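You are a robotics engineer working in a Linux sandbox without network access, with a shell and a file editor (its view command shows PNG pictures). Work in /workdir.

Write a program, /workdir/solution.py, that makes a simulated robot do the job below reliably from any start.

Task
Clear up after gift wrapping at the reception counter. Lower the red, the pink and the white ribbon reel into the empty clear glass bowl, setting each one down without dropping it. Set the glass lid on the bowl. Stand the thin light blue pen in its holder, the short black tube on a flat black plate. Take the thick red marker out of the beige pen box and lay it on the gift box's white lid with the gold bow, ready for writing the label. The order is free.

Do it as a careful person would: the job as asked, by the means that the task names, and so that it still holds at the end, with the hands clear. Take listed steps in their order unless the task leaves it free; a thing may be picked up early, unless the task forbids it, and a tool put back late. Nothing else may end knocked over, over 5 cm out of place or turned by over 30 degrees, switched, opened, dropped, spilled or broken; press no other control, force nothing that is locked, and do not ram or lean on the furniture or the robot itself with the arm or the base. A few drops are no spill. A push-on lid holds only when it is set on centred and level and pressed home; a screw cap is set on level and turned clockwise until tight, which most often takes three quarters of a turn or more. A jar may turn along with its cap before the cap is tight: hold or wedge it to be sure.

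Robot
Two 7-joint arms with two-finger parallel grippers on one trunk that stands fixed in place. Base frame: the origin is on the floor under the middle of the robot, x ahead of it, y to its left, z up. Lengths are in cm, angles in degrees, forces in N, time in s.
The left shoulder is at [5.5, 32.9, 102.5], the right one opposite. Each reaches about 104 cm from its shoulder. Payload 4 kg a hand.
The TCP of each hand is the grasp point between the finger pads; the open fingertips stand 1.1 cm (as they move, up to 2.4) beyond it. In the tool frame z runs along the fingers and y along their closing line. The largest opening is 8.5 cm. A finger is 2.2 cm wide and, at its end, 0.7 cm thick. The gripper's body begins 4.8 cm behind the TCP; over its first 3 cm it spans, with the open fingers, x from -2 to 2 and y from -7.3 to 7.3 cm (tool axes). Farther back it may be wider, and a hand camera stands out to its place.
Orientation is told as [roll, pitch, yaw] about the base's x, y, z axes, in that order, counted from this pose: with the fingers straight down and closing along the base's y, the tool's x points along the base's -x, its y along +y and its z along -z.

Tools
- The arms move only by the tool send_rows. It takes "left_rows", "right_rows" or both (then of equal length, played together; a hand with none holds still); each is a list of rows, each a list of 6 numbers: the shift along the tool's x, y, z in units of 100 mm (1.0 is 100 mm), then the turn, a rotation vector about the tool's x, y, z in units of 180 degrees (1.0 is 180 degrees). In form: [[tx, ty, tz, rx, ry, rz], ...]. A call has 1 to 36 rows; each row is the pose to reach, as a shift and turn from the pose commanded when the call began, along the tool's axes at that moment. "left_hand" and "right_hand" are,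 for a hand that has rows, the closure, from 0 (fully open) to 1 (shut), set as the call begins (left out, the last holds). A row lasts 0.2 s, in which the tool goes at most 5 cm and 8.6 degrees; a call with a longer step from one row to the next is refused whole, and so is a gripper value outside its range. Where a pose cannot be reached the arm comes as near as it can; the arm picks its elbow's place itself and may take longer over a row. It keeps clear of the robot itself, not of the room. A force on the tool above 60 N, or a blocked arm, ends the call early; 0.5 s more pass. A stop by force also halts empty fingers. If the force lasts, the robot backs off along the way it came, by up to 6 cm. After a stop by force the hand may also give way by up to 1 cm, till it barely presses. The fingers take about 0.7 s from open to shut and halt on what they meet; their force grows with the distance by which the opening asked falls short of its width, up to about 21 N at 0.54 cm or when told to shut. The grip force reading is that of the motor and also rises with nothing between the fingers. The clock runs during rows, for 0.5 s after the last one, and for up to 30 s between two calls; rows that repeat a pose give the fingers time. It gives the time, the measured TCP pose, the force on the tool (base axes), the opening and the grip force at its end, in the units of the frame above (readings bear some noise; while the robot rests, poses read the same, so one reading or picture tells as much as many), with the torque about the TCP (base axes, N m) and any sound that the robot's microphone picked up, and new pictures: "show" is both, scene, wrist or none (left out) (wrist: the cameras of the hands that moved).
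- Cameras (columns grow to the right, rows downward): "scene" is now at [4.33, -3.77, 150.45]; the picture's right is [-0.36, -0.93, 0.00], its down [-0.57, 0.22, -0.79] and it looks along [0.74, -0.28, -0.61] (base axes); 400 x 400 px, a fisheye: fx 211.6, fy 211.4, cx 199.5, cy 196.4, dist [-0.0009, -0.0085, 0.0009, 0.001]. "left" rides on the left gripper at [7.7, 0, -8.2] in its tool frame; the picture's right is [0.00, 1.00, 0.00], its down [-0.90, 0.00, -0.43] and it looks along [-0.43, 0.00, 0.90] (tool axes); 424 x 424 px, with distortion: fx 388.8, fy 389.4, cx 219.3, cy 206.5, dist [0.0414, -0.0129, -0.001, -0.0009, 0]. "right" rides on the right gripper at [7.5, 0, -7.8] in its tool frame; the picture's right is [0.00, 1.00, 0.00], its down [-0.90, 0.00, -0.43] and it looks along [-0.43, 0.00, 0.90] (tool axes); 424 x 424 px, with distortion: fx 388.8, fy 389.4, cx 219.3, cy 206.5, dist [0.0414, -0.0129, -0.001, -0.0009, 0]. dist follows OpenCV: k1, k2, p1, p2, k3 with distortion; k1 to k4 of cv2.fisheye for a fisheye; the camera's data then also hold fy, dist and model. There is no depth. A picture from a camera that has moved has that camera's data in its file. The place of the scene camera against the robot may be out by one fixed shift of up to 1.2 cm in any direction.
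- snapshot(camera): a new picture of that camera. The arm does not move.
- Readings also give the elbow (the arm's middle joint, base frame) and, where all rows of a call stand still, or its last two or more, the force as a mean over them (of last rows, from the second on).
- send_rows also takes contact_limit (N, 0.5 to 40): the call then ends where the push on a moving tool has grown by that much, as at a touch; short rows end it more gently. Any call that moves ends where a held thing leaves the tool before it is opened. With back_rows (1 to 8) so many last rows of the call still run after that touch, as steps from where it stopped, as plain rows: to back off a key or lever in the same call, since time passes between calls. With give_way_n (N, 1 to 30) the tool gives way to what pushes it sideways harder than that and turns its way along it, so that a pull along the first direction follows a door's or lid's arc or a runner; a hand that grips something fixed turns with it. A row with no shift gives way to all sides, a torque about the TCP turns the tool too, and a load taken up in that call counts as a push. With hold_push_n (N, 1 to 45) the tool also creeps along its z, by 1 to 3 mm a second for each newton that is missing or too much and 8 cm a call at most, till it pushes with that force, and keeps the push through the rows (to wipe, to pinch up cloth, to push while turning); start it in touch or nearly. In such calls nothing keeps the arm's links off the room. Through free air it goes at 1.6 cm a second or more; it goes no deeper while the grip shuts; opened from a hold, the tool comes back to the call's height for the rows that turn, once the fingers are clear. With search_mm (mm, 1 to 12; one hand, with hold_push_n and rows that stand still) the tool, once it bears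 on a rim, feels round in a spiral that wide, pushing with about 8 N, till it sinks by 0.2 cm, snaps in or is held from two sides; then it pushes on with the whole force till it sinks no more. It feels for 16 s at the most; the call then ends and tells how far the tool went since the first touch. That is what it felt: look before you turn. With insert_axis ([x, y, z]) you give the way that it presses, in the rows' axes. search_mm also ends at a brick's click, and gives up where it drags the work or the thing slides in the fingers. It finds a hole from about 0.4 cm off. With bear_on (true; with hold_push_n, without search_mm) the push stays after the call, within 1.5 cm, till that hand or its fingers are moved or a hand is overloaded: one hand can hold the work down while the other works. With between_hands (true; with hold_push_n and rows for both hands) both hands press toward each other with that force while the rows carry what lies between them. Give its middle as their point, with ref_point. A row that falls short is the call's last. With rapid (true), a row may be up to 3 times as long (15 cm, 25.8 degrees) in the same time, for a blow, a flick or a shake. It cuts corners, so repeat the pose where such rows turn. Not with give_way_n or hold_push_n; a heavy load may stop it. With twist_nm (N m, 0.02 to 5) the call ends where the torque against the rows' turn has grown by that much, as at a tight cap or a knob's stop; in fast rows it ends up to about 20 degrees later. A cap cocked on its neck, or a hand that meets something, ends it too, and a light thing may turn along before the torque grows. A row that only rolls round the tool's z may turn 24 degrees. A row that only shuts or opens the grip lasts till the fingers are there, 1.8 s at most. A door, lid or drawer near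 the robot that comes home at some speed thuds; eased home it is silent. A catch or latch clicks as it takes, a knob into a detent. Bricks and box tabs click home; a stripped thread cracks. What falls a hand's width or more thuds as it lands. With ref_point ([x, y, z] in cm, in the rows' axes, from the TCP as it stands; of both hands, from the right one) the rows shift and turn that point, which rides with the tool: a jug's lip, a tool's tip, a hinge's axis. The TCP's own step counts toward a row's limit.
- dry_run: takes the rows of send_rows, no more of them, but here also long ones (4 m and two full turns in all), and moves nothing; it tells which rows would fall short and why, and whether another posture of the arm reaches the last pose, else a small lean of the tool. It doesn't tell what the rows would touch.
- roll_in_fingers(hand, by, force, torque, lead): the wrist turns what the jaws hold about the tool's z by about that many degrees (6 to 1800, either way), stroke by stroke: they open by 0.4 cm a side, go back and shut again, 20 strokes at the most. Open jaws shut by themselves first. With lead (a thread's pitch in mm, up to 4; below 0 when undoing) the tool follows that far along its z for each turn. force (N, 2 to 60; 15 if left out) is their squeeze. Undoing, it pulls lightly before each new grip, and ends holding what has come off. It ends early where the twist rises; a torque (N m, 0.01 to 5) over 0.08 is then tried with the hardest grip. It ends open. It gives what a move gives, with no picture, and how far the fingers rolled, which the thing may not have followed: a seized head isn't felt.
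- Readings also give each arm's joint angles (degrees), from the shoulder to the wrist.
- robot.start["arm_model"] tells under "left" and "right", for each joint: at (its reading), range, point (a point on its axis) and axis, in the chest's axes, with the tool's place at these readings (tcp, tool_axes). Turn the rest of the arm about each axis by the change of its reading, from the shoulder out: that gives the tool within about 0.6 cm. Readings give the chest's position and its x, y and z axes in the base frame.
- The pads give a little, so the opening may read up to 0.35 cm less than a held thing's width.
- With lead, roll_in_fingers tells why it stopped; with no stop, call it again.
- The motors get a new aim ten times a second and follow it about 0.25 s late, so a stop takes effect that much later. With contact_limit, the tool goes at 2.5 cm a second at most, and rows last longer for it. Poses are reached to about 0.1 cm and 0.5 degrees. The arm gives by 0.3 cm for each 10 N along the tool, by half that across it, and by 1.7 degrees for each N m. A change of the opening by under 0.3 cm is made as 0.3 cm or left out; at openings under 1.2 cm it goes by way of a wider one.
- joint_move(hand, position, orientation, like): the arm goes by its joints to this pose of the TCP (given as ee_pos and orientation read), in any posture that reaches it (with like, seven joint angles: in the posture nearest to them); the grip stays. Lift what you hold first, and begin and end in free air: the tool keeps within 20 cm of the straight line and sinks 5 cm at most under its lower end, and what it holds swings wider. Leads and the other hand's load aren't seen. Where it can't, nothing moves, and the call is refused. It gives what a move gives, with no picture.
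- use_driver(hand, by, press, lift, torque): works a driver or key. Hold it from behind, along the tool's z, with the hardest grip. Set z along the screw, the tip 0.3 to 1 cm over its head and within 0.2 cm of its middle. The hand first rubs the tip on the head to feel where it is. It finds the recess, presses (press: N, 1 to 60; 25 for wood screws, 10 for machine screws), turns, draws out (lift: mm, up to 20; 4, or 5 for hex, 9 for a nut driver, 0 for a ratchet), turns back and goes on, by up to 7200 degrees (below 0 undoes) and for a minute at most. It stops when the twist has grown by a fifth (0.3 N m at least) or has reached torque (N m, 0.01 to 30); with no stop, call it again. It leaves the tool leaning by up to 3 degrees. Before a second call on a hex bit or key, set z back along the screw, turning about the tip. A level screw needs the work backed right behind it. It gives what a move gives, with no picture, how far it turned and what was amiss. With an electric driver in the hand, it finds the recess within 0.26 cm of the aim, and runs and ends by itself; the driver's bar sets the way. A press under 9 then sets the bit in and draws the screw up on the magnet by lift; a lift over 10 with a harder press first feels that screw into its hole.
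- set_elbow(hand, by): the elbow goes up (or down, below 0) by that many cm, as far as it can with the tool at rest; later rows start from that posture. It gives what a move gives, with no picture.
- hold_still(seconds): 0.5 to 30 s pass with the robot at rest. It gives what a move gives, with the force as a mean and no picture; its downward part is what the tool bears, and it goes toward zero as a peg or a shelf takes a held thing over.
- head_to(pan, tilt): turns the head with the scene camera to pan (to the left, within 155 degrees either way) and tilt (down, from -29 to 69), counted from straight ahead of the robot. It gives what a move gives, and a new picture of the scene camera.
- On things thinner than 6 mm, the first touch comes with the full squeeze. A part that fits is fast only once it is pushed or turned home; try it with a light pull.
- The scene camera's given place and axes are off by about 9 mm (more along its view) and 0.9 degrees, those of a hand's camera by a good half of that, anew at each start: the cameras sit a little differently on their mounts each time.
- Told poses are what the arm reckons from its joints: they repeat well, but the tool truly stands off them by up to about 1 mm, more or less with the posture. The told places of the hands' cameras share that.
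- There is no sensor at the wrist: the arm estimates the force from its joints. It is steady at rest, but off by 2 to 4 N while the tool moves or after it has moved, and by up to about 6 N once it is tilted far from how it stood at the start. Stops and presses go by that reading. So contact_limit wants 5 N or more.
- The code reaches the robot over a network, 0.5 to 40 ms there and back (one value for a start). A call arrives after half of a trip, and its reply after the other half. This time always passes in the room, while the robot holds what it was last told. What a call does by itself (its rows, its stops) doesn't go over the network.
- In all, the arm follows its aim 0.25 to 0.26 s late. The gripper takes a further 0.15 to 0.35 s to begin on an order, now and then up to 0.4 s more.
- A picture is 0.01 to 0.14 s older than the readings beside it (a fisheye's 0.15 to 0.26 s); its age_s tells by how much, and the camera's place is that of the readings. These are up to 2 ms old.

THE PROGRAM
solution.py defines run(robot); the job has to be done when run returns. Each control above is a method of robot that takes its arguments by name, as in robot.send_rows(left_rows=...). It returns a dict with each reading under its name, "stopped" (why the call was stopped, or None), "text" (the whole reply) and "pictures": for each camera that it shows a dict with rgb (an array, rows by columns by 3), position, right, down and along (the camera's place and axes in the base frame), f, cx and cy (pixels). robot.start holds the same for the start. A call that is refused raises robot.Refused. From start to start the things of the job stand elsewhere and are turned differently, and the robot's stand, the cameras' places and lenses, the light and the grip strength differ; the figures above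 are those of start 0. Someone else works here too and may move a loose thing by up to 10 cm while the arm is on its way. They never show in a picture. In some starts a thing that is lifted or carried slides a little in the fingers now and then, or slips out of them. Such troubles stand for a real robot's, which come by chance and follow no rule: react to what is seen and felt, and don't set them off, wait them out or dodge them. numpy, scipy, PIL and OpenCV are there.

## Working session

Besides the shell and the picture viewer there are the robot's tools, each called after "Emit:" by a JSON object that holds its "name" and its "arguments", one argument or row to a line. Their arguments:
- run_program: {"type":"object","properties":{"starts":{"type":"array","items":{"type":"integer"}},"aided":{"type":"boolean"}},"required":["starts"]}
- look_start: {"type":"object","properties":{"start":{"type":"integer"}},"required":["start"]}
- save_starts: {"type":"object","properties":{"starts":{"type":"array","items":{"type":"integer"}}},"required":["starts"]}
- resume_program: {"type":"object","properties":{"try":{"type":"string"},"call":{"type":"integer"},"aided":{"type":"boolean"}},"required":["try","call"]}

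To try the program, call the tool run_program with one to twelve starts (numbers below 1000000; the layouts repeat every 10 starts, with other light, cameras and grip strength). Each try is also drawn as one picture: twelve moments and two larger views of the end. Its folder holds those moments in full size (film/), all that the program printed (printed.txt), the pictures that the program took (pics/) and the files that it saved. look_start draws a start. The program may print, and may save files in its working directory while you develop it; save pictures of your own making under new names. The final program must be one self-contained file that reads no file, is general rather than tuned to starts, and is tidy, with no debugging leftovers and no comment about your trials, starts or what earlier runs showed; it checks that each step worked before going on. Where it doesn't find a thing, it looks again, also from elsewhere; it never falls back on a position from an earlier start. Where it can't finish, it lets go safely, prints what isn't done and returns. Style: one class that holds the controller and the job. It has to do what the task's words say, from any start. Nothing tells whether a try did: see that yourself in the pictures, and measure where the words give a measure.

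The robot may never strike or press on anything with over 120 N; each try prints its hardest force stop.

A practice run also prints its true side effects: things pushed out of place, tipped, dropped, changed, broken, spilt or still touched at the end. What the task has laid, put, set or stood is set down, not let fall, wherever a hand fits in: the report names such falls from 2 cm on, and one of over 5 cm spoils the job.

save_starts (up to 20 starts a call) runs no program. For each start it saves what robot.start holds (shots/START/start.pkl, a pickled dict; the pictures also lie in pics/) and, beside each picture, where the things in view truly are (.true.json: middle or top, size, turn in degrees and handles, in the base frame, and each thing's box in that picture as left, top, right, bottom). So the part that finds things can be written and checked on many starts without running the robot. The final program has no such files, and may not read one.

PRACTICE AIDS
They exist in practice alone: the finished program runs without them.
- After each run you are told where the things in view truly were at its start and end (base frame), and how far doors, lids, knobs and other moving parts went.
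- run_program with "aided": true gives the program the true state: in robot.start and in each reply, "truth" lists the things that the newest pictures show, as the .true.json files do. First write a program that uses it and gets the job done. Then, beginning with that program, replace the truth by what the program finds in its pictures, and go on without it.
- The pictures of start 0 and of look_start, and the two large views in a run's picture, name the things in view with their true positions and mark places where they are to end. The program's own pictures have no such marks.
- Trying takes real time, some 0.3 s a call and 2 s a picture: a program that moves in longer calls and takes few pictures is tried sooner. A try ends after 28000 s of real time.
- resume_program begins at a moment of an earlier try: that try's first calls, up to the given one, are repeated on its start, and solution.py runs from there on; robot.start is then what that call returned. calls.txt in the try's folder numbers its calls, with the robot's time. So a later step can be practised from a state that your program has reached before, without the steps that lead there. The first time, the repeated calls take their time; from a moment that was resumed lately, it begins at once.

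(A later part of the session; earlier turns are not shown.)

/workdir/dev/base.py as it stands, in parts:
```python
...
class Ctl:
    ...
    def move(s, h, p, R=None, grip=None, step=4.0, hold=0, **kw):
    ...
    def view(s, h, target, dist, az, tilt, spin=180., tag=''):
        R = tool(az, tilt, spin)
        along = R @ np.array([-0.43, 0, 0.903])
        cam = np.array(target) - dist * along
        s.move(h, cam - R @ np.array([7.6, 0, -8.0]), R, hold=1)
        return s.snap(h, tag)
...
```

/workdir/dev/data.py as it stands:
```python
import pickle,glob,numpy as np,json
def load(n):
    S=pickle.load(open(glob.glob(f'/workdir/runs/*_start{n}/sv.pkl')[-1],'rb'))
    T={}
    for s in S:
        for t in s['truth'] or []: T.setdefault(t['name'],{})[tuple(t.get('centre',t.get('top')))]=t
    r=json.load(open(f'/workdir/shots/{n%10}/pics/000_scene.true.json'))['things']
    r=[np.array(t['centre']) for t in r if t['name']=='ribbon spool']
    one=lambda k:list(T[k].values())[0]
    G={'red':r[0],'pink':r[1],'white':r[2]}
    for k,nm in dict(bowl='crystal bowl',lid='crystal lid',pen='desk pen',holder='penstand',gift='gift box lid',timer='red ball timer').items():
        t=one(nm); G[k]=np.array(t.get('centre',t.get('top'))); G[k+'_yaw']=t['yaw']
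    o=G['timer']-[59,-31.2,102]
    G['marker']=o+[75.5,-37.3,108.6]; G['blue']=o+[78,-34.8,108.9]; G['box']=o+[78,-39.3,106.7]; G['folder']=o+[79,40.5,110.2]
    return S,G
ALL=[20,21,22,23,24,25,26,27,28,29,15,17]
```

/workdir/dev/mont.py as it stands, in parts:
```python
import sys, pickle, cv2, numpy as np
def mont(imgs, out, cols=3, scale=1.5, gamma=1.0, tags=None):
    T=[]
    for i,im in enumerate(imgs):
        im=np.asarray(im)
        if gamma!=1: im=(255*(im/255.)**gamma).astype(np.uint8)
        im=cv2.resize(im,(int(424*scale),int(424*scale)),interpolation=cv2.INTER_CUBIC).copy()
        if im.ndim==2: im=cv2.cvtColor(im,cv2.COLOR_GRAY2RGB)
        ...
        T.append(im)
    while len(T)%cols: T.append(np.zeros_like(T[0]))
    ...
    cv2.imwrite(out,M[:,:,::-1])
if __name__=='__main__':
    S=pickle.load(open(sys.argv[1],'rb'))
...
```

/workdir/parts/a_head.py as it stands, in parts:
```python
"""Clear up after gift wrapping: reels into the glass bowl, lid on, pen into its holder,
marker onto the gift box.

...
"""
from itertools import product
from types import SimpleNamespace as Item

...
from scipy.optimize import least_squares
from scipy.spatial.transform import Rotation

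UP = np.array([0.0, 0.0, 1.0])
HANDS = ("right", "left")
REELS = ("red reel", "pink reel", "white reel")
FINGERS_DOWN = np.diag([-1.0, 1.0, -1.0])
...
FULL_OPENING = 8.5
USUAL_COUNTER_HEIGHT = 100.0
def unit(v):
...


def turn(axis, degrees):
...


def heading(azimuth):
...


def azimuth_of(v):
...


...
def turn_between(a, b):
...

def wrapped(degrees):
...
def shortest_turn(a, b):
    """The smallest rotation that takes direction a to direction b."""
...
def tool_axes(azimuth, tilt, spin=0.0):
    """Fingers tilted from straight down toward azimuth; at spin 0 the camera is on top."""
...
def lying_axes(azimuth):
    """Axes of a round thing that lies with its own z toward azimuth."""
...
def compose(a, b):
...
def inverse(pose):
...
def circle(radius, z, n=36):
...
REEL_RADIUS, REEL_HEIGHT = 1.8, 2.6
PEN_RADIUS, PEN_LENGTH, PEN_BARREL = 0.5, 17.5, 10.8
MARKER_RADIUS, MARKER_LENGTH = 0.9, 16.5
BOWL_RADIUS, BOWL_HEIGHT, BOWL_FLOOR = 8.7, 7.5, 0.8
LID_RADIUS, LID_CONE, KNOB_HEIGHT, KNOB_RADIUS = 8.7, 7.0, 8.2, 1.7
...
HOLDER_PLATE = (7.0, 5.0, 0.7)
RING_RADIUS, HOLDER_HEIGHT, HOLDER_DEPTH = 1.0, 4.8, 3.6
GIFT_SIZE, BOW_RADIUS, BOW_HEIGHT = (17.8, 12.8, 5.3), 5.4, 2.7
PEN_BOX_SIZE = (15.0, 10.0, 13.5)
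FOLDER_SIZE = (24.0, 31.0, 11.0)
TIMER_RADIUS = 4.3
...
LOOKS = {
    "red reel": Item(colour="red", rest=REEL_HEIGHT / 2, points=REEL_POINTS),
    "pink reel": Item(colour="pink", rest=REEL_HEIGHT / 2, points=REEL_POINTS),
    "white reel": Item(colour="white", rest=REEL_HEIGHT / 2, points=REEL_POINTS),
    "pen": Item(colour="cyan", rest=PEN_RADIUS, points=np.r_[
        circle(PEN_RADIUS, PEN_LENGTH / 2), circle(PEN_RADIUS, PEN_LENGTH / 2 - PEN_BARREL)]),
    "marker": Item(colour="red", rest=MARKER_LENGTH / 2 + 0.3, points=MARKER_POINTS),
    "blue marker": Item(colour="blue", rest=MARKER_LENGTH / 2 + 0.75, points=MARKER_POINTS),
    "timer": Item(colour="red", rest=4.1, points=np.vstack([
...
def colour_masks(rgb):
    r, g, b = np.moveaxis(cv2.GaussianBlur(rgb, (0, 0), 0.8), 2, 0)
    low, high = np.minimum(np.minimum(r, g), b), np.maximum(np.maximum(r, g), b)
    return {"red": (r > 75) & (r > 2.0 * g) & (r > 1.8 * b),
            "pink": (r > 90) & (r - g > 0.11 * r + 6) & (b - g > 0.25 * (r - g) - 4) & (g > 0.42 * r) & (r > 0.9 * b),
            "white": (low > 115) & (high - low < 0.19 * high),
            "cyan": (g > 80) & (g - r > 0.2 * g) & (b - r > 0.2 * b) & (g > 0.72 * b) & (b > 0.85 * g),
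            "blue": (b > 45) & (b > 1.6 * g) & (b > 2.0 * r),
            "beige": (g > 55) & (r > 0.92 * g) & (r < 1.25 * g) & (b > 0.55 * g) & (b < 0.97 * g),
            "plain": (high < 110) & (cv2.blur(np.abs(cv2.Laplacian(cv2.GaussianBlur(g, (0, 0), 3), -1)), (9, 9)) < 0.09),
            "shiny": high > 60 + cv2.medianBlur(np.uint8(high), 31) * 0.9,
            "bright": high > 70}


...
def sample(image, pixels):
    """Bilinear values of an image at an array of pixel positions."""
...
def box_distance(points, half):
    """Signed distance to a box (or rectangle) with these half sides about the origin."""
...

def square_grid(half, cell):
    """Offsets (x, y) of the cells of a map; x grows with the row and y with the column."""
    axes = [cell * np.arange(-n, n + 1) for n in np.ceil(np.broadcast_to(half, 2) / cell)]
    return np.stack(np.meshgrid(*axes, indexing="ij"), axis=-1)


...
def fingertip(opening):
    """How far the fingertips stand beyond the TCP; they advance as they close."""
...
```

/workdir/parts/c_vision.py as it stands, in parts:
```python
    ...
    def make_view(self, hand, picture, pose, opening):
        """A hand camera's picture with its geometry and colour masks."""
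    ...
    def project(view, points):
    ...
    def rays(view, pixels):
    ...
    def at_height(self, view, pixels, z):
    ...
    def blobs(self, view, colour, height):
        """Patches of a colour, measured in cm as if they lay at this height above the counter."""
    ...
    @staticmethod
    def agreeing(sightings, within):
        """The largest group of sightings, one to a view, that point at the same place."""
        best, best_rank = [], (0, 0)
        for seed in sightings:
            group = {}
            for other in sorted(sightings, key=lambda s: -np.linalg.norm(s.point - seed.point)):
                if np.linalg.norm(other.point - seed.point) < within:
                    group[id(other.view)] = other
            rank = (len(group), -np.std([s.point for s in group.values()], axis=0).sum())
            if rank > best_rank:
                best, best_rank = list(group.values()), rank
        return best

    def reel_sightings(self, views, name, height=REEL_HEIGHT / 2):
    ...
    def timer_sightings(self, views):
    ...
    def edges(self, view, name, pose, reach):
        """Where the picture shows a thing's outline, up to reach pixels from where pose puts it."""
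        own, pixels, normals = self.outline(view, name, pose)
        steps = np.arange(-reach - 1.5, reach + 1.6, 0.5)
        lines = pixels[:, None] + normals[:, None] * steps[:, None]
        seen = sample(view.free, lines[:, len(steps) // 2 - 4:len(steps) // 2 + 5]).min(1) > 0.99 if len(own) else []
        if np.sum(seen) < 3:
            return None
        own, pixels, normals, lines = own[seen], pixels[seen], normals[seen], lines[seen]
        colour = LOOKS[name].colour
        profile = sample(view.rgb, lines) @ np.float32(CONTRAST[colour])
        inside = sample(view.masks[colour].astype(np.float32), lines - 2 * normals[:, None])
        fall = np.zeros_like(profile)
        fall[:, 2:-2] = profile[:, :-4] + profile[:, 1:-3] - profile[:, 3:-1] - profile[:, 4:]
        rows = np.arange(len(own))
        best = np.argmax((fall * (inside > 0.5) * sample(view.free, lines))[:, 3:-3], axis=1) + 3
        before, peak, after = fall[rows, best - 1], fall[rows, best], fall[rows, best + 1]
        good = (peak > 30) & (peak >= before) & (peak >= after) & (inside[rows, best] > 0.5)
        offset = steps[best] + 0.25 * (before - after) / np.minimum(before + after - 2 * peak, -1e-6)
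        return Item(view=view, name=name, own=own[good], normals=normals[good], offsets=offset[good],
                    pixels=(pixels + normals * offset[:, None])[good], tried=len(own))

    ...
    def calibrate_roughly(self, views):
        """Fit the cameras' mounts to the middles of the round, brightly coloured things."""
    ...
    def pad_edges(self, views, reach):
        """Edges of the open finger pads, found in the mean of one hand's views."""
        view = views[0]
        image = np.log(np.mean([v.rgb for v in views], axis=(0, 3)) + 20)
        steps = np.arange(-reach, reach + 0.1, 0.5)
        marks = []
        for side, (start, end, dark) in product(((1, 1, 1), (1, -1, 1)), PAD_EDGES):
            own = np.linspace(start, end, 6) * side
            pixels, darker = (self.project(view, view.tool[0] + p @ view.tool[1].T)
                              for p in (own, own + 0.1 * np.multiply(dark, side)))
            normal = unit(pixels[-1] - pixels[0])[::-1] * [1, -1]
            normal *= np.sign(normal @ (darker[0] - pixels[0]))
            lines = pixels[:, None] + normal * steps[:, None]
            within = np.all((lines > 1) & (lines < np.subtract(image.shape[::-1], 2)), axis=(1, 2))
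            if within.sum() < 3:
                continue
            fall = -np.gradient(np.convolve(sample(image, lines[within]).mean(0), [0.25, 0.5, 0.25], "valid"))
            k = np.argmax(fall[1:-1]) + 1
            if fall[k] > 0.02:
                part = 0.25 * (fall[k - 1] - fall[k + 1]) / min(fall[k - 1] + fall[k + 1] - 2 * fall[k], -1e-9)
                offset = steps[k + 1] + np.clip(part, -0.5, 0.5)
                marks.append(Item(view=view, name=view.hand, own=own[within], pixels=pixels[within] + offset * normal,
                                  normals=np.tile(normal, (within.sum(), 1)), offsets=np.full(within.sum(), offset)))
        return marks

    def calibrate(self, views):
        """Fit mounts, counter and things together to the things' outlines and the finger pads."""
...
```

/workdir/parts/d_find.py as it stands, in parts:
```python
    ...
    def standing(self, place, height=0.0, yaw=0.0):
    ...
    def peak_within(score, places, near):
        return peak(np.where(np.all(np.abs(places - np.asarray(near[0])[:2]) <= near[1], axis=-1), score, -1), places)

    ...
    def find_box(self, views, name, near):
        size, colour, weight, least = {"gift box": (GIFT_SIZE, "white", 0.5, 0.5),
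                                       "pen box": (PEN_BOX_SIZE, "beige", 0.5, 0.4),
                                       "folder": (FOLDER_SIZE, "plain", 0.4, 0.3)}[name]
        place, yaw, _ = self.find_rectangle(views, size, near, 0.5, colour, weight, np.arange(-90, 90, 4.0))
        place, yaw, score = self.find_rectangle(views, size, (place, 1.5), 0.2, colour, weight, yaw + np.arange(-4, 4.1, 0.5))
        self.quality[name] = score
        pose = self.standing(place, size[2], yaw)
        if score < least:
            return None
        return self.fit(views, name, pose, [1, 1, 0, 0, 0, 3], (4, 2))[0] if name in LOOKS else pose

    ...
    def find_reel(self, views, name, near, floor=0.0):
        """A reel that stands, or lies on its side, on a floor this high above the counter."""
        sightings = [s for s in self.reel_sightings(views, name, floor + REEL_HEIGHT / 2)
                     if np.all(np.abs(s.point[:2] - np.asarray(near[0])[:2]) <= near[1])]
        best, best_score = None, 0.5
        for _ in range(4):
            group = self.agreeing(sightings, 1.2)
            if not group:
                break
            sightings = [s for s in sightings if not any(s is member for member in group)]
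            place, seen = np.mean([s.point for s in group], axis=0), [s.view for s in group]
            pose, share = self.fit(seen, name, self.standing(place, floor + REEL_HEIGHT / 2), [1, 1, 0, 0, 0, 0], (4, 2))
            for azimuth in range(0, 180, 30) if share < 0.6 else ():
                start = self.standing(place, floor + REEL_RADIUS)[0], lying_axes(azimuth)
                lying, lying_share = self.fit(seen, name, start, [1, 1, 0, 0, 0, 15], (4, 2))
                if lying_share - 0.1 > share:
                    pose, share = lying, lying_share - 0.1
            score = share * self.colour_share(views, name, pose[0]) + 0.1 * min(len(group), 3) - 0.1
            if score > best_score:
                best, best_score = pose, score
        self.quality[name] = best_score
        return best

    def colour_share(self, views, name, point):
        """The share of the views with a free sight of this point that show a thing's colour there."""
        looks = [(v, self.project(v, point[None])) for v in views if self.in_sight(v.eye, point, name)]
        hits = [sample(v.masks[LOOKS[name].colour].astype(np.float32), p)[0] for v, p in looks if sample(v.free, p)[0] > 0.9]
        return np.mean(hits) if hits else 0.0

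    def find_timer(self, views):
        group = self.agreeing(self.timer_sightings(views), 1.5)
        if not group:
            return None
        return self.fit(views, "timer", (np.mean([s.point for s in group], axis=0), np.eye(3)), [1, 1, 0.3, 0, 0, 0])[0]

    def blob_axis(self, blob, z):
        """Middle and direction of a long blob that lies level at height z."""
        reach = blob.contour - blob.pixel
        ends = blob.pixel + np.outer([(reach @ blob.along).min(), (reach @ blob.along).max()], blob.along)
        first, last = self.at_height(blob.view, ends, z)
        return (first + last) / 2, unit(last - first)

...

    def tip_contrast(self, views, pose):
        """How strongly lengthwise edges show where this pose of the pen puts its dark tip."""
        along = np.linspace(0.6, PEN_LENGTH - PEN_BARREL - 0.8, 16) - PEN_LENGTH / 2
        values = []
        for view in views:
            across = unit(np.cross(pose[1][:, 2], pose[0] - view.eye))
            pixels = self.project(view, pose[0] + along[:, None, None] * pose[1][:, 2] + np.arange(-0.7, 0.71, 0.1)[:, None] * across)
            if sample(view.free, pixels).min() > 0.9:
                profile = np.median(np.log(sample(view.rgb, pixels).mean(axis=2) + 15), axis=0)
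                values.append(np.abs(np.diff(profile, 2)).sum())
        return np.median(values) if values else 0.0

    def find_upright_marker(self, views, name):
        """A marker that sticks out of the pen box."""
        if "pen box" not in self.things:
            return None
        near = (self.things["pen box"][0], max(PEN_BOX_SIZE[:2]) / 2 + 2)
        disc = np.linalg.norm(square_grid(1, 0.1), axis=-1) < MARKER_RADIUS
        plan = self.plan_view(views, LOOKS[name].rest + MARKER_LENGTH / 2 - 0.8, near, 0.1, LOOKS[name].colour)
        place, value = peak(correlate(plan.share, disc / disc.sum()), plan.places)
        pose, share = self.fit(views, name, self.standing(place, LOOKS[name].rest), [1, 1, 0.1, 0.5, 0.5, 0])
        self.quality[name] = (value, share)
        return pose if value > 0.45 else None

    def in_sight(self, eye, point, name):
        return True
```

```bash
cd /workdir; python3 - <<'E'
import re
s=open('parts/a_head.py').read()
s=s.replace('''            "beige": (g > 55) & (r > 0.92 * g) & (r < 1.25 * g) & (b > 0.55 * g) & (b < 0.97 * g),\n''','')
s=s.replace("from itertools import product\n","from functools import lru_cache\nfrom itertools import combinations, islice, product\n")
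s+='''

# The robot: arm lengths, and boxes round the hand's body in tool axes.
SHOULDERS = {"right": np.array([6.0, -33.0, 102.5]), "left": np.array([6.0, 33.0, 102.5])}
UPPER_ARM, FOREARM, WRIST_TO_TCP, LINK_RADIUS = 42.1, 31.4, 31.0, 5.3
HAND_BOXES = (((-2, -6.7, -9.5), (2, 6.7, -4.8)), ((-3, -4, -12), (3, 4, -7.8)), ((-5.5, -2, -12), (-3, 2, -8.3)),
              ((6.3, -2.1, -11.8), (10.3, 2.1, -8)), ((4, -4.6, -16.3), (8.5, 4.6, -13.7)))
CAMERA_PLACE, CAMERA_LOOK = np.array([7.6, 0, -8.0]), np.array([-0.43, 0, 0.903])
HOME = {"right": (np.array([42.0, -42.0, 132.0]), tool_axes(-10, 35)),
        "left": (np.array([42.0, 42.0, 132.0]), tool_axes(10, 35))}
HOME_JOINTS = [0, 0, 0, 100, 0, 60, 0]
TRAVEL_GAP = 1.5

# Views of the whole counter: place looked at, distance, and the tool's azimuth, tilt and spin.
SURVEY = {
    "right": (((68, -42, 104), 45, 0, 44, 0), ((67, -29, 104), 42, 50, 52, 0), ((65, -14, 102), 45, 15, 42, 0),
              ((63, -20, 102), 41, 5, 24, 75), ((67, -29, 105), 42, -38, 54, 0), ((62, -20, 102), 41, 20, 24, -75)),
    "left": (((73, 25, 103), 46, 0, 44, 0), ((66, 2, 102), 43, -55, 52, 0), ((67, 2, 102), 45, -20, 42, 0),
             ((61, -2, 102), 41, -20, 27, -75), ((67, 4, 102), 42, 18, 50, 0), ((61, -2, 102), 41, -35, 28, 75)),
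}
WHOLE_COUNTER = ((68, -5), (30, 62))


def slab(size, low, high):
    return (-size[0] / 2, -size[1] / 2, low), (size[0] / 2, size[1] / 2, high)


def drum(radius, low, high):
    return (-radius, low), (radius, high)


# Each thing as boxes in its own axes: in x, y and z, or in radius and z for round parts.
# The pen box counts as full, with tall things at its back; the folder lies on a stack of books.
SOLIDS = {
    **dict.fromkeys(REELS, [drum(REEL_RADIUS, -REEL_HEIGHT / 2, REEL_HEIGHT / 2)]),
    **dict.fromkeys(("marker", "blue marker"), [drum(MARKER_RADIUS, -MARKER_LENGTH / 2, MARKER_LENGTH / 2)]),
    "pen": [drum(PEN_RADIUS, -PEN_LENGTH / 2, PEN_LENGTH / 2)],
    "timer": [drum(TIMER_RADIUS, -4.1, 2.2), drum(3.7, 2.2, 3.5), drum(2.5, 3.5, TIMER_RADIUS)],
    "holder": [drum(RING_RADIUS, -HOLDER_HEIGHT, 0), slab(HOLDER_PLATE, -HOLDER_HEIGHT, HOLDER_PLATE[2] - HOLDER_HEIGHT)],
    "gift box": [slab(GIFT_SIZE, -GIFT_SIZE[2], 0), drum(BOW_RADIUS, 0, BOW_HEIGHT)],
    "pen box": [slab(PEN_BOX_SIZE, -PEN_BOX_SIZE[2], 0), ((-7.5, 3, 0), (7.5, 5.5, 14))],
    "bowl": [((BOWL_INSIDE, 0), (BOWL_RADIUS, BOWL_HEIGHT))],
    "lid": [drum(LID_RADIUS * (1 - k / 6), LID_CONE * k / 6, LID_CONE * (k + 1) / 6) for k in range(6)]
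    + [drum(KNOB_RADIUS, LID_CONE, 10)],
    "folder": [slab(FOLDER_SIZE, -1.6, 0), slab((29, 29), -FOLDER_SIZE[2], -1.6)],
}


def solid_distance(name, points):
    """Signed distances to a thing, of points given in its own axes."""
    radial = np.stack([np.hypot(points[:, 0], points[:, 1]), points[:, 2]], axis=1)
    return np.min([box_distance((radial if len(low) == 2 else points) - np.add(low, high) / 2, np.subtract(high, low) / 2)
                   for low, high in SOLIDS[name]], axis=0)


@lru_cache(maxsize=None)
def solid_points(name):
    """Points on the sides of a round thing."""
    return np.vstack([circle(high[0], z, int(4 + 4 * high[0])) for low, high in SOLIDS[name]
                      for z in np.linspace(low[1], high[1], int(2 + (high[1] - low[1]) / 1.2))])


def box_points(low, high, step):
    lines = [np.linspace(a, b, int(np.ceil((b - a) / step)) + 1) for a, b in zip(low, high)]
    grid = np.stack(np.meshgrid(*lines), axis=-1).reshape(-1, 3)
    return grid[np.any(np.isclose(grid, low) | np.isclose(grid, high), axis=1)]


@lru_cache(maxsize=None)
def hand_points(opening):
    """Points on hand and wrist in tool axes, and the room that each of them needs."""
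    tip, half = fingertip(opening), opening / 2
    finger = [(box_points((-1.1, half, tip - 1.6), (1.1, half + 0.8, tip), 0.85), 0.15),
              (box_points((-1.1, half, tip - 3.8), (1.1, half + 1.4, tip - 2.4), 1.45), 0.2),
              (box_points((-1.4, half, -4.8), (1.4, half + 3.1, tip - 4.4), 1.6), 0.3)]
    parts = finger + [(points * [1, -1, 1], room) for points, room in finger]
    parts += [(box_points(low, high, 2.0), 0.6) for low, high in HAND_BOXES]
    parts.append((np.outer(np.linspace(-15, -WRIST_TO_TCP, 6), UP), LINK_RADIUS))
    return np.vstack([p for p, _ in parts]), np.concatenate([np.full(len(p), room) for p, room in parts])


def stacked(poses):
    return np.array([p[0] for p in poses]), np.array([p[1] for p in poses])


def view_pose(target, distance, azimuth, tilt, spin):
    """The tool pose at which its camera looks at target."""
    axes = tool_axes(azimuth, tilt, spin)
    return np.asarray(target) - axes @ (distance * CAMERA_LOOK + CAMERA_PLACE), axes


def posture(hand, places, axes):
    """The arm with its elbow up, for many tool poses: its elbow and wrist, its last joint's
    angle, and how well it reaches (below 0 it does not; 1 is easily)."""
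    def signed(a, b, about):
        return np.degrees(np.arctan2(np.sum(np.cross(a, b) * about, axis=1), np.sum(a * b, axis=1)))

    wrist = places - WRIST_TO_TCP * axes[:, :, 2]
    span = np.linalg.norm(wrist - SHOULDERS[hand], axis=1, keepdims=True)
    out = (wrist - SHOULDERS[hand]) / span
    along = (span ** 2 + UPPER_ARM ** 2 - FOREARM ** 2) / (2 * span)
    upper = along * out + np.sqrt(np.maximum(UPPER_ARM ** 2 - along ** 2, 1.0)) * unit(UP - out[:, 2:] * out)
    forearm = unit(span * out - upper)
    hinge = unit(np.cross(forearm, axes[:, :, 2]) + 1e-9)
    roll, bend = signed(unit(np.cross(upper, forearm)), hinge, forearm), signed(forearm, axes[:, :, 2], hinge)
    spin = signed(hinge, -axes[:, :, 1], axes[:, :, 2])
    reach = np.min([(72.2 - span[:, 0]) / 3, (span[:, 0] - 32) / 5, (140 - np.abs(roll)) / 20, (bend - 16) / 15,
                    (112 - bend) / 10, (166 - np.abs(spin)) / 15], axis=0)
    return Item(elbow=SHOULDERS[hand] + upper, wrist=wrist, spin=spin, reach=np.minimum(reach, 1))


def between(hand, start, goal, parts):
    """Poses on the straight way from start to goal, at these parts of it. The tool spins the way
    round that keeps the arm's last joint within its range."""
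    swing = shortest_turn(start[1][:, 2], goal[1][:, 2])

    def swung(t):
        turns = Rotation.from_rotvec(np.outer(t, Rotation.from_matrix(swing).as_rotvec())).as_matrix()
        return start[0] + np.outer(t, goal[0] - start[0]), turns @ start[1]

    twist = azimuth_of((swing @ start[1]).T @ goal[1][:, 0])
    last_spin = np.unwrap(posture(hand, *swung(np.linspace(0, 1, 12))).spin, period=360)[-1] + twist
    twist += wrapped(last_spin) - last_spin
    places, axes = swung(parts)
    return places, axes @ turn(np.outer(parts, UP), twist)


def extent(hand, start, goal):
    """Length and whole turn of the straight way from start to goal."""
    axes = between(hand, start, goal, np.linspace(0, 1, 7))[1]
    turns = Rotation.from_matrix(axes[:-1].transpose(0, 2, 1) @ axes[1:]).magnitude()
    return np.linalg.norm(goal[0] - start[0]), np.degrees(turns.sum())


def other(hand):
    return HANDS[1 - HANDS.index(hand)]


'''
s=s.replace("BOWL_RADIUS, BOWL_HEIGHT, BOWL_FLOOR = 8.7, 7.5, 0.8","BOWL_RADIUS, BOWL_INSIDE, BOWL_HEIGHT, BOWL_FLOOR = 8.7, 7.9, 7.5, 0.8")
open('parts/a_head.py','w').write(s)

s=open('parts/d_find.py').read()
s=s.replace('"pen box": (PEN_BOX_SIZE, "beige", 0.5, 0.4)','"pen box": (PEN_BOX_SIZE, None, 0.0, 0.2)')
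a=s.index('    def blob_axis'); b=s.index('    def tip_contrast'); c=s.index('    def find_upright_marker')
new='''    def rod_guesses(self, views, name):
        """Upper ends and directions of a pen's barrel or a marker, from its coloured patches:
        lying on the counter under one patch, or where the planes through two patches meet."""
        radius = SOLIDS[name][0][1][0]
        patches = [b for view in views for b in self.blobs(view, LOOKS[name].colour, radius)
                   if b.length > 1.4 * b.width and b.width < 6 * radius and b.solidity > 0.6]
        for blob in patches:
            reach = (blob.contour - blob.pixel) @ blob.along
            blob.ends = blob.pixel + np.outer([reach.min(), reach.max()], blob.along)
            blob.rays = self.rays(blob.view, blob.ends)
            blob.normal = unit(np.cross(*blob.rays))
            blob.girth = blob.width / np.linalg.norm(blob.point - blob.view.eye)
        guesses = []
        for blob in patches:
            first, last = self.at_height(blob.view, blob.ends, self.counter + radius)
            if np.linalg.norm(last - first) > 8 and blob.width < 3.2 * radius:
                guesses += [(first, unit(first - last)), (last, unit(last - first))]
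        for a, b in combinations(patches, 2):
            if a.view is b.view or np.linalg.norm(np.cross(a.normal, b.normal)) < 0.2:
                continue
            axis = unit(np.cross(a.normal, b.normal))
            axis *= np.sign(axis[2])
            ends = [max((p.view.eye + ray * ((q.view.eye - p.view.eye) @ q.normal / (ray @ q.normal)) for ray in p.rays),
                        key=axis.dot) for p, q in ((a, b), (b, a))]
            widths = [p.girth * np.linalg.norm(end - p.view.eye) for p, end in zip((a, b), ends)]
            end = np.mean(ends, axis=0)
            if np.linalg.norm(ends[0] - ends[1]) < 2.5 and 0 < end[2] - self.counter < 21 and max(widths) < 3.6 * radius:
                guesses.append((end - 0.5 * radius * axis, axis))
        return guesses

    def find_rod(self, views, name, near, expected=None):
        """The pen or a marker, standing, leaning or lying."""
        half = SOLIDS[name][0][1][1]
        guesses = [(end - half * axis, shortest_turn(UP, axis)) for end, axis in self.rod_guesses(views, name)]
        guesses = [g for g in guesses if np.all(np.abs(g[0][:2] - np.asarray(near[0])[:2]) <= near[1])]
        guesses.sort(key=lambda g: -self.rod_support(views, name, g))
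        fits = [self.fit(views, name, self.settled(name, guess), self.rod_slack(name, guess), (7, 4, 2))[0]
                for guess in ([expected] if expected else []) + guesses[:3]]
        pose = max(fits, key=lambda fit: self.rod_support(views, name, fit), default=None)
        self.quality[name] = (len(guesses), self.rod_support(views, name, pose) if pose else 0)
        if pose is None or self.rod_support(views, name, pose) < 3 or self.colour_share(views, name, pose) < 0.6:
            return None
        if name == "pen" and abs(pose[1][2, 2]) < 0.7:
            flipped = pose[0] + (PEN_LENGTH - PEN_BARREL) * pose[1][:, 2], pose[1] @ turn([1, 0, 0], 180)
            pose = max((pose, flipped), key=lambda p: self.tip_contrast(views, p))
        return pose

    def lies_flat(self, name, pose):
        """Whether a round thing lies on its side on the counter."""
        return abs(pose[1][2, 2]) < 0.12 and pose[0][2] - self.counter < SOLIDS[name][0][1][0] + 0.5

    def settled(self, name, pose):
        """The pose made exact where a rod lies on the counter."""
        if not self.lies_flat(name, pose):
            return pose
        return self.standing(pose[0], SOLIDS[name][0][1][0])[0], lying_axes(azimuth_of(pose[1][:, 2]))

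    def rod_slack(self, name, pose):
        return [1, 1, 0, 0, 0, 3] if self.lies_flat(name, pose) else [1, 1, 1, 4, 4, 4]

    def rod_support(self, views, name, pose):
        """The length of a rod that the views show in its colour, less any beyond its upper end."""
        top, bottom = LOOKS[name].points[[0, -1], 2]
        along = np.r_[top + 1.6, top + 2.2, np.arange(top - 0.3, bottom, -0.5)]
        weights = np.r_[-2.0, -2.0, np.full(len(along) - 2, 0.5)]
        pixels = [self.project(view, pose[0] + np.outer(along, pose[1][:, 2])) for view in views]
        return sum(weights @ (sample(v.masks[LOOKS[name].colour].astype(np.float32), p) * sample(v.free, p))
                   for v, p in zip(views, pixels))

'''
s=s[:a]+new+s[b:c]
s=s.replace('''self.colour_share(views, name, pose[0]) + 0.1''','''self.colour_share(views, name, pose) + 0.1''')
s=s.replace('''    def colour_share(self, views, name, point):
        """The share of the views with a free sight of this point that show a thing's colour there."""
''','''    def colour_share(self, views, name, pose):
        """The share of the views with a free sight of a thing's upper end that show its colour there."""
        point = pose[0] + pose[1][:, 2] * (LOOKS[name].points[0, 2] - 1.3)
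''')
s=s.replace('''        pose = self.standing(place, size[2], yaw)
        if score''','''        pose = self.standing(place, size[2], yaw - 180 * (heading(yaw + 90) @ [*place, 0] < 0))
        if score''')
s+='''    def in_sight(self, eye, point, name):
        """Whether no other opaque thing stands between an eye and a point of a thing."""
        line = np.linspace(point, eye, 40)[1:]
        return self.distances(line, ignore=(name, "bowl", "lid")).min() > 0.1

    def find(self, views, name, near=WHOLE_COUNTER):
        """The pose of a thing as the views show it, or None."""
        if name in REELS:
            return self.find_reel(views, name, near)
        if name in ("pen", "marker", "blue marker"):
            return self.find_rod(views, name, near, self.things.get(name))
        if name == "pen box" and near is WHOLE_COUNTER:
            markers = [self.things[n][0] for n in ("marker", "blue marker") if n in self.things and self.things[n][1][2, 2] > 0.7]
            return self.find_box(views, name, (markers[-1], 6.0)) if markers else None
        finders = {"timer": self.find_timer, "holder": self.find_holder, "bowl": self.find_bowl, "lid": self.find_lid}
        return finders[name](views, near) if name in finders else self.find_box(views, name, near)

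'''
s=s.replace("def find_timer(self, views):\n        group = self.agreeing(self.timer_sightings(views), 1.5)","def find_timer(self, views, near):\n        group = self.agreeing([s for s in self.timer_sightings(views) if within(s.point, near)], 1.5)")
s=s.replace("if np.all(np.abs(g[0][:2] - np.asarray(near[0])[:2]) <= near[1])]","if within(g[0], near)]")
s=s.replace('''[s for s in self.reel_sightings(views, name, floor + REEL_HEIGHT / 2)
                     if np.all(np.abs(s.point[:2] - np.asarray(near[0])[:2]) <= near[1])]''','''[s for s in self.reel_sightings(views, name, floor + REEL_HEIGHT / 2) if within(s.point, near)]''')
s=s.replace("np.where(np.all(np.abs(places - np.asarray(near[0])[:2]) <= near[1], axis=-1), score, -1)","np.where(within(places, near), score, -1)")
open('parts/d_find.py','w').write(s)
s=open('parts/a_head.py').read()
s=s.replace('''def square_grid(''','''def within(places, near):
    """Whether places lie in the level area near, given as (middle, half sides)."""
    return np.all(np.abs(places[..., :2] - np.asarray(near[0])[:2]) <= near[1], axis=-1)


def square_grid(''')
open('parts/a_head.py','w').write(s)
s=open('parts/c_vision.py').read()
s=s.replace("within = np.all(","inside = np.all(").replace("within.sum()","inside.sum()").replace("[within]","[inside]")
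s=s.replace("def agreeing(sightings, within):","def agreeing(sightings, tolerance):").replace("seed.point) < within:","seed.point) < tolerance:")
s=s.replace("for other in sorted(sightings","for sighting in sorted(sightings").replace("np.linalg.norm(other.point - seed.point)","np.linalg.norm(sighting.point - seed.point)").replace("group[id(other.view)] = other","group[id(sighting.view)] = sighting")
s=s.replace("before, peak, after = fall","before, top, after = fall").replace("good = (peak > 30) & (peak >= before) & (peak >= after)","good = (top > 30) & (top >= before) & (top >= after)").replace("np.minimum(before + after - 2 * peak, -1e-6)","np.minimum(before + after - 2 * top, -1e-6)")
open('parts/c_vision.py','w').write(s+"\n")
E
cat > parts/b_motion.py <<'E'
class GiftWrapTidier:
    """Controls the robot and does the job. A step that does not work raises RuntimeError."""

    def __init__(self, robot):
        self.robot = robot
        self.reply = robot.start
        self.mount = {hand: np.zeros(6) for hand in HANDS}
        self.calibrated = False
        self.counter = USUAL_COUNTER_HEIGHT
        self.counter_places = np.zeros((0, 2))
        self.things = {}
        self.held = None
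        self.quality = {}

    # ---------------------------------------------------------------- moving

    def pose(self, hand):
        axes = Rotation.from_euler("xyz", self.reply[f"{hand}_orientation"], degrees=True).as_matrix()
        return np.array(self.reply[f"{hand}_ee_pos"], float), axes @ FINGERS_DOWN

    def opening(self, hand):
        return float(np.clip(self.reply[f"{hand}_opening"], 0, FULL_OPENING))

    def load(self, hand):
        return self.held if self.held and self.held.hand == hand else None

    def note(self, reply):
        """Take in a reply; notice where the held thing now is, or that it has gone."""
        self.reply = reply
        held = self.held
        if held:
            self.things[held.name] = compose(self.pose(held.hand), inverse(held.grasp))
            if self.opening(held.hand) < held.width * 0.4 or "left the" in (reply.get("stopped") or ""):
                self.held = None
                del self.things[held.name]
                raise RuntimeError(f"the {held.name} slipped out of the fingers")

    def follow(self, hand, places, axes, **options):
        """Move through the poses. Tells whether something stopped the hand."""
        done = 0
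        while done < len(places):
            place, frame = self.pose(hand)
            turns = Rotation.from_matrix(frame.T @ axes[done:done + 36]).as_rotvec() / np.pi
            rows = np.c_[(places[done:done + 36] - place) @ frame / 10, turns]
            rows = rows[np.cumsum(np.linalg.norm(turns, axis=1) > 0.9) == 0]
            self.note(self.robot.send_rows(**{f"{hand}_rows": rows.tolist()}, **options))
            done += len(rows)
            if self.reply["stopped"]:
                return True
            place, frame = self.pose(hand)
            if np.linalg.norm(place - places[done - 1]) > 1.0 or turn_between(frame, axes[done - 1]) > 4.0:
                raise RuntimeError(f"the {hand} arm fell short of its way")
        return False

    def glide(self, hand, goal, guard=None):
        """Go straight to a pose; with a guard (N), slowly and only as long as nothing is touched."""
        start = self.pose(hand)
        length, angle = extent(hand, start, goal)
        pace = 0.55 if self.load(hand) else 1.0
        count = int(max(length / (0.5 if guard else 2.8 * pace), angle / (5.0 * pace))) + 2
        parts = np.arange(1, count + 1) / count
        parts = parts if guard else parts * parts * (3 - 2 * parts)
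        if self.follow(hand, *between(hand, start, goal, parts), **({"contact_limit": guard} if guard else {})):
            raise RuntimeError(f"the {hand} hand met something on its way")

    def touch_down(self, hand, goal, beyond):
        """Lower the hand until it bears on something, and ease off again.
        Gives the height of the touch above goal, or None if nothing was felt."""
        above = self.pose(hand)[0][2] - goal[0][2]
        heights = np.r_[np.arange(above - 0.4, 0.9, -0.4), np.arange(min(above - 0.1, 0.8), -beyond, -0.1)]
        if not self.follow(hand, goal[0] + np.outer(heights, UP), np.tile(goal[1], (len(heights), 1, 1)), contact_limit=6):
            return None
        return self.pose(hand)[0][2] - goal[0][2]

    def set_fingers(self, hand, opening):
        """Drive the fingers to an opening; 0 grips."""
        closure = float(np.clip(1 - opening / FULL_OPENING, 0, 1))
        self.note(self.robot.send_rows(**{f"{hand}_rows": [[0.0] * 6] * 6, f"{hand}_hand": closure}))

    def travel(self, hand, goal):
        for waypoint in self.route(hand, self.pose(hand), goal):
            self.glide(hand, waypoint)

    def unwind(self, hand):
        """Bring an arm that is in free air into its home posture, with the camera on top."""
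        orientation = Rotation.from_matrix(HOME[hand][1] @ FINGERS_DOWN).as_euler("xyz", degrees=True)
        self.note(self.robot.joint_move(hand=hand, position=HOME[hand][0].tolist(),
                                        orientation=orientation.tolist(), like=HOME_JOINTS))

    def park(self, hand):
        if np.linalg.norm(self.pose(hand)[0] - HOME[hand][0]) > 1.0:
            self.travel(hand, HOME[hand])

    # ---------------------------------------------------------------- room and reach

    def distances(self, points, ignore=()):
        """Distance of each point to the nearest thing, as far as it is under 8 cm."""
        flat = points.reshape(-1, 3)
        nearest = np.full(len(flat), 8.0)
        for name, (place, axes) in self.things.items():
            bound = 8 + max(np.linalg.norm(np.abs(box).max(axis=0)) for box in SOLIDS[name])
            close = np.flatnonzero(np.abs(flat[:, 1] - place[1]) < bound) if name not in ignore else []
            close = close[np.sum((flat[close] - place) ** 2, axis=1) < bound ** 2] if len(close) else close
            if len(close):
                nearest[close] = np.minimum(nearest[close], solid_distance(name, (flat[close] - place) @ axes))
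        return nearest.reshape(points.shape[:-1])

    def arm_balls(self, hand):
        """Middles and radii of balls that cover an arm where it now is."""
        place, axes = self.pose(hand)
        own = np.array([[0, -3.5, -1], [0, 3.5, -1], [0, -4, -6], [0, 4, -6], [7.5, 0, -10], [5.5, -2, -15], [5.5, 2, -15],
                        [-2, 0, -11], [0, 0, -16], [0, 0, -21], [0, 0, -26]])
        elbow = np.array(self.reply[f"{hand}_elbow"])
        links = np.r_[np.linspace(place - WRIST_TO_TCP * axes[:, 2], elbow, 7), np.linspace(elbow, SHOULDERS[hand], 8)]
        return np.r_[place + own @ axes.T, links], np.r_[[4.2] * 7, [5.0] * 4, [6.0] * 15]

    def gaps(self, hand, places, axes, opening, load=None, ignore=(), low=False):
        """For many tool poses, the room to spare at each point of the arm and its load.
        With low, the finger pads may come down to the counter."""
        own, room = hand_points(round(opening, 1))
        if load:
            place, frame = inverse(load.grasp)
            carried = place + solid_points(load.name) @ frame.T
            own, room, ignore = np.r_[own, carried], np.r_[room, np.full(len(carried), 0.2)], (*ignore, load.name)
        arm = posture(hand, places, axes)
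        forearm = np.linspace(arm.wrist, arm.elbow, 7, axis=1)[:, 1:]
        points = np.concatenate([places[:, None] + own @ axes.transpose(0, 2, 1), forearm], axis=1)
        room = np.r_[room, np.full(6, LINK_RADIUS)]
        spare = np.minimum(self.distances(points, ignore), points[..., 2] - self.counter + 1.2 * low * (room < 0.25))
        middles, radii = self.arm_balls(other(hand))
        near = cdist(np.r_[places, arm.wrist], middles).min(axis=1).reshape(2, -1).min(axis=0) < 40
        if near.any():
            apart = (cdist(points[near].reshape(-1, 3), middles) - radii).min(axis=1) - 3.0
            spare[near] = np.minimum(spare[near], apart.reshape(near.sum(), -1))
        return spare - room

    def ease(self, hand, places, axes, opening, enough=1.0, **options):
        """How well the arm reaches and fits at many tool poses: below 0 it does not, about 1 is well."""
        reach = posture(hand, places, axes).reach
        fit = np.full(len(places), -1.0)
        for part in np.array_split(np.flatnonzero(reach >= 0), 1 + len(places) // 1000):
            if len(part):
                fit[part] = self.gaps(hand, places[part], axes[part], opening, **options).min(axis=1) / enough
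        return np.minimum(reach, fit) * (1 + 0.1 * (reach + np.minimum(fit, 2))).clip(min=1)

    @staticmethod
    def ways_out(pose, least=0.0):
        """Poses above and behind a pose, the nearest first."""
        flat = unit(pose[1][:, 2] * [1, 1, 0] + 0.02 * unit(pose[0] * [1, 1, 0]))
        moves = sorted(product((2.5, 5, 8, 10, 13, 17, 22), (0, 2, 4.5, 8, 14), (0, 10, 22)),
                       key=lambda move: np.hypot(*move[:2]) + 0.15 * move[2])
        return [(pose[0] + rise * UP - back * flat, turn(np.cross(flat, UP), lean) @ pose[1])
                for rise, back, lean in moves if rise >= least]

    def passage(self, hand, start, goal, opening, load, ignore=()):
        """A test for the legs of a way from start to goal. The room it asks for narrows toward the ends."""
        first = stacked([start])
        owed = np.minimum(self.gaps(hand, *first, opening, load, ignore)[0], 0) - 0.05
        least_reach = min(0.0, posture(hand, *first).reach[0] - 0.15)

        def passable(a, b):
            length, angle = extent(hand, a, b)
            places, axes = between(hand, a, b, np.linspace(0, 1, int(max(length / 0.9, angle / 3.5)) + 2))
            if posture(hand, places, axes).reach.min() < least_reach:
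                return False
            needed = np.clip(0.1 * (cdist(places, [start[0], goal[0]]).min(axis=1, keepdims=True) - 4), 0, TRAVEL_GAP)
            leaving = np.linalg.norm(places - start[0], axis=1, keepdims=True) < 12
            return all(np.all(self.gaps(hand, places[k::4], axes[k::4], opening, load, ignore) >= (needed + owed * leaving)[k::4])
                       for k in (2, 0, 1, 3) if k < len(places))
        return passable

    def route(self, hand, start, goal, opening=None, load=None):
        """Waypoints of a short, free way from start to goal."""
        opening, load = self.opening(hand) if opening is None else opening, load or self.load(hand)
        passable = self.passage(hand, start, goal, opening, load)
        if passable(start, goal):
            return [goal]
        exits, entries = ([end] + self.roomy(hand, self.ways_out(end), opening, load) for end in (start, goal))
        leaves = lru_cache(None)(lambda i: i == 0 or passable(start, exits[i]))
        arrives = lru_cache(None)(lambda k: k == 0 or passable(entries[k], goal))

        def cost(pair):
            way = np.array([start[0], exits[pair[0]][0], entries[pair[1]][0], goal[0]])
            return np.linalg.norm(np.diff(way, axis=0), axis=1).sum() + 0.3 * way[1:3, 2].sum()

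        pairs = sorted(product(range(len(exits)), range(len(entries))), key=cost)
        pairs = pairs[:40] + pairs[40:400:4] + pairs[400::23]
        for i, k in islice((pair for pair in pairs if leaves(pair[0]) and arrives(pair[1])), 150):
            if passable(exits[i], entries[k]):
                return [exits[i]] * (i > 0) + [entries[k]] * (k > 0) + [goal]
        middle = (start[0] + goal[0]) / 2
        for height, distance in ((124, 52), (132, 44)):
            bearing = azimuth_of(middle - SHOULDERS[hand])
            via = SHOULDERS[hand] * [1, 1, 0] + distance * heading(bearing) + height * UP, tool_axes(bearing, 35)
            i = next((i for i in range(len(exits)) if leaves(i) and passable(exits[i], via)), None)
            k = next((k for k in range(len(entries)) if arrives(k) and passable(via, entries[k])), None)
            if i is not None and k is not None:
                return [exits[i]] * (i > 0) + [via] + [entries[k]] * (k > 0) + [goal]
        raise RuntimeError(f"there is no free way for the {hand} hand")

    def roomy(self, hand, poses, opening, load):
        """Those of the poses that the arm reaches with room to spare."""
        return [pose for pose, ease in zip(poses, self.ease(hand, *stacked(poses), opening, load=load)) if ease > 0.1]

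E
sed -i 's/^from scipy.spatial.transform import Rotation/from scipy.spatial.distance import cdist\nfrom scipy.spatial.transform import Rotation/' parts/a_head.py
cat > dev/off.py <<'E'
import sys,glob,pickle,numpy as np,time
sys.path.insert(0,'/workdir/dev')
from data import *
from mont import mont
np.set_printoptions(precision=2,suppress=True,linewidth=220)
src=''.join(open(f).read() for f in sorted(glob.glob('/workdir/parts/[a-y]*.py')))
open('/tmp/sol.py','w').write(src)
exec(compile(src,'/tmp/sol.py','exec'))
J=GiftWrapTidier
def setpose(j,h,pose,opening=8.5):
    j.reply[h+'_ee_pos']=list(pose[0]); j.reply[h+'_orientation']=list(Rotation.from_matrix(pose[1]@FINGERS_DOWN).as_euler('xyz',degrees=True))
    j.reply[h+'_opening']=opening; j.reply[h+'_elbow']=posture(h,*stacked([pose])).elbow[0]
def fresh():
    j=J(Item(start={}))
    for h in HANDS: setpose(j,h,HOME[h])
    return j
def views_of(j,S): return [j.make_view(s['cam'],s,s['pose'],s['opening']) for s in S if s['cam']!='scene']
E
cat > dev/t2.py <<'E'
from off import *
def survey(n):
    S,G=load(n); j=fresh(); V=views_of(j,S); j.calibrate_roughly(V); T=j.things
    def put(k):
        p=j.find(V,k)
        if p is not None: T[k]=p
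    for k in ('timer','gift box','marker','blue marker','pen box','folder','holder','pen')+REELS: put(k)
    j.calibrate(V)
    for k in('bowl','lid','folder'): put(k)
    return j,V,G
if __name__=='__main__':
  W={}
  for n in ALL:
    t=time.time(); j,V,G=survey(n); T=j.things; W[n]=(T,j.counter)
    o=[]
    for k in REELS+('pen','holder','marker','blue marker','gift box','pen box','timer','bowl','lid','folder'):
        g=G['box' if k=='pen box' else k.split()[0]]
        o.append(k[:4]+(' %d,%d'%tuple(np.round((T[k][0]-g)[:2]*10)) if k in T else ' --'))
    print(n,'%.2f'%j.counter,' '.join(o),'%.0fs'%(time.time()-t))
    if len(sys.argv)>1:
        print('    ',' '.join(k[:5]+str(np.round(np.ravel(v),2)) for k,v in j.quality.items() if k in('marker','blue marker','pen box','pen')),T['marker'][0][2],T['marker'][1][:,2],T['pen'][1][:,2],azimuth_of(T['pen box'][1][:,1]))
  pickle.dump(W,open('worlds.pkl','wb'))
E
cd dev; python3 t2.py 1
```

```text
20 100.16 red  0,0 pink -1,0 whit -2,0 pen -1,-1 hold 0,1 mark -1,1 blue -- gift -1,1 pen  0,1 time 0,1 bowl -4,-2 lid -3,0 fold -5,-1 6s
     marke[ 2.   15.86] blue [ 2. 19.] pen b[0.42] pen[29.   96.59] 108.65205669065868 [-0.  0.  1.] [-0.  1. -0.] 0.02486787828744714
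21 100.11 red  -1,0 pink 0,0 whit -1,0 pen -1,0 hold 0,1 mark -- blue -- gift 0,1 pen  -- time 0,1 bowl -3,0 lid -2,0 fold -6,0 5sTraceback (most recent call last):
  File "/workdir/dev/t2.py", line 21, in <module>
    print('    ',' '.join(k[:5]+str(np.round(np.ravel(v),2)) for k,v in j.quality.items() if k in('marker','blue marker','pen box','pen')),T['marker'][0][2],T['marker'][1][:,2],T['pen'][1][:,2],azimuth_of(T['pen box'][1][:,1]))
                                                                                                                                           ~^^^^^^^^^^
KeyError: 'marker'
```

```bash
cd /workdir/dev; cat > t3.py <<'E'
from off import *
for n in ALL[:6]:
    S,G=load(n); j=fresh(); V=views_of(j,S); j.calibrate_roughly(V)
    for name in ('marker','blue marker'):
        g=(G[name.split()[0]],np.eye(3))
        point=g[0]+[0,0,7]
        print(n,name,len(j.rod_guesses(V,name)),[(i,round(float(sample(v.masks[LOOKS[name].colour].astype(np.float32),j.project(v,point[None]))[0]),1)) for i,v in enumerate(V) if sample(v.free,j.project(v,point[None]))[0]>.9],
          [(V.index(b.view) if 0 else [id(v) for v in V].index(id(b.view)),round(b.length,1),round(b.width,1),round(b.solidity,2)) for v in V for b in j.blobs(v,LOOKS[name].colour,.9) if np.linalg.norm(b.pixel-j.project(v,point))<60])
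E
python3 t3.py | sed 's/np.float64//g'
```

```text
20 marker 2 [(0, 1.0), (1, 1.0), (5, 1.0)] [(0, (6.0), (3.0), 0.96), (1, (7.2), (3.3), 0.96), (4, (2.7), (2.4), 0.96), (5, (8.9), (3.3), 0.96)]
20 blue marker 2 [(0, 1.0), (1, 1.0)] [(0, (7.4), (2.7), 0.95), (1, (8.9), (2.9), 0.95), (4, (3.0), (2.5), 0.96)]
21 marker 0 [(0, 1.0), (1, 1.0)] [(0, (7.2), (3.0), 0.95), (1, (7.9), (3.2), 0.97), (4, (3.0), (2.7), 0.95), (5, (8.6), (3.0), 0.95)]
21 blue marker 2 [(0, 1.0), (1, 1.0)] [(0, (8.7), (2.6), 0.94), (1, (11.5), (2.9), 0.96), (4, (3.6), (2.1), 0.98)]
22 marker 0 [(0, 1.0)] [(0, (6.8), (2.9), 0.95)]
22 blue marker 2 [(0, 1.0)] [(0, (9.5), (2.7), 0.94), (1, (5.2), (2.1), 0.95), (4, (2.2), (1.6), 1.0)]
23 marker 4 [(0, 1.0)] [(0, (7.4), (2.8), 0.96), (1, (5.2), (2.8), 0.93), (4, (2.0), (1.4), 0.95)]
23 blue marker 4 [(0, 1.0)] [(0, (10.7), (2.7), 0.93), (1, (9.9), (2.6), 0.94), (4, (2.6), (2.3), 0.97)]
24 marker 0 [(0, 1.0)] [(0, (6.4), (3.0), 0.95)]
24 blue marker 4 [(0, 1.0)] [(0, (9.6), (2.8), 0.92), (1, (3.7), (1.2), 0.82), (4, (2.1), (1.2), 0.98)]
25 marker 1 [(0, 1.0), (1, 1.0)] [(0, (6.4), (3.0), 0.95), (1, (7.2), (3.3), 0.94), (4, (5.5), (3.1), 0.95)]
25 blue marker 7 [(0, 1.0), (1, 1.0)] [(0, (7.7), (2.6), 0.94), (1, (8.9), (2.9), 0.95), (3, (7.7), (1.2), 0.93), (4, (5.5), (2.5), 0.96)]
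```

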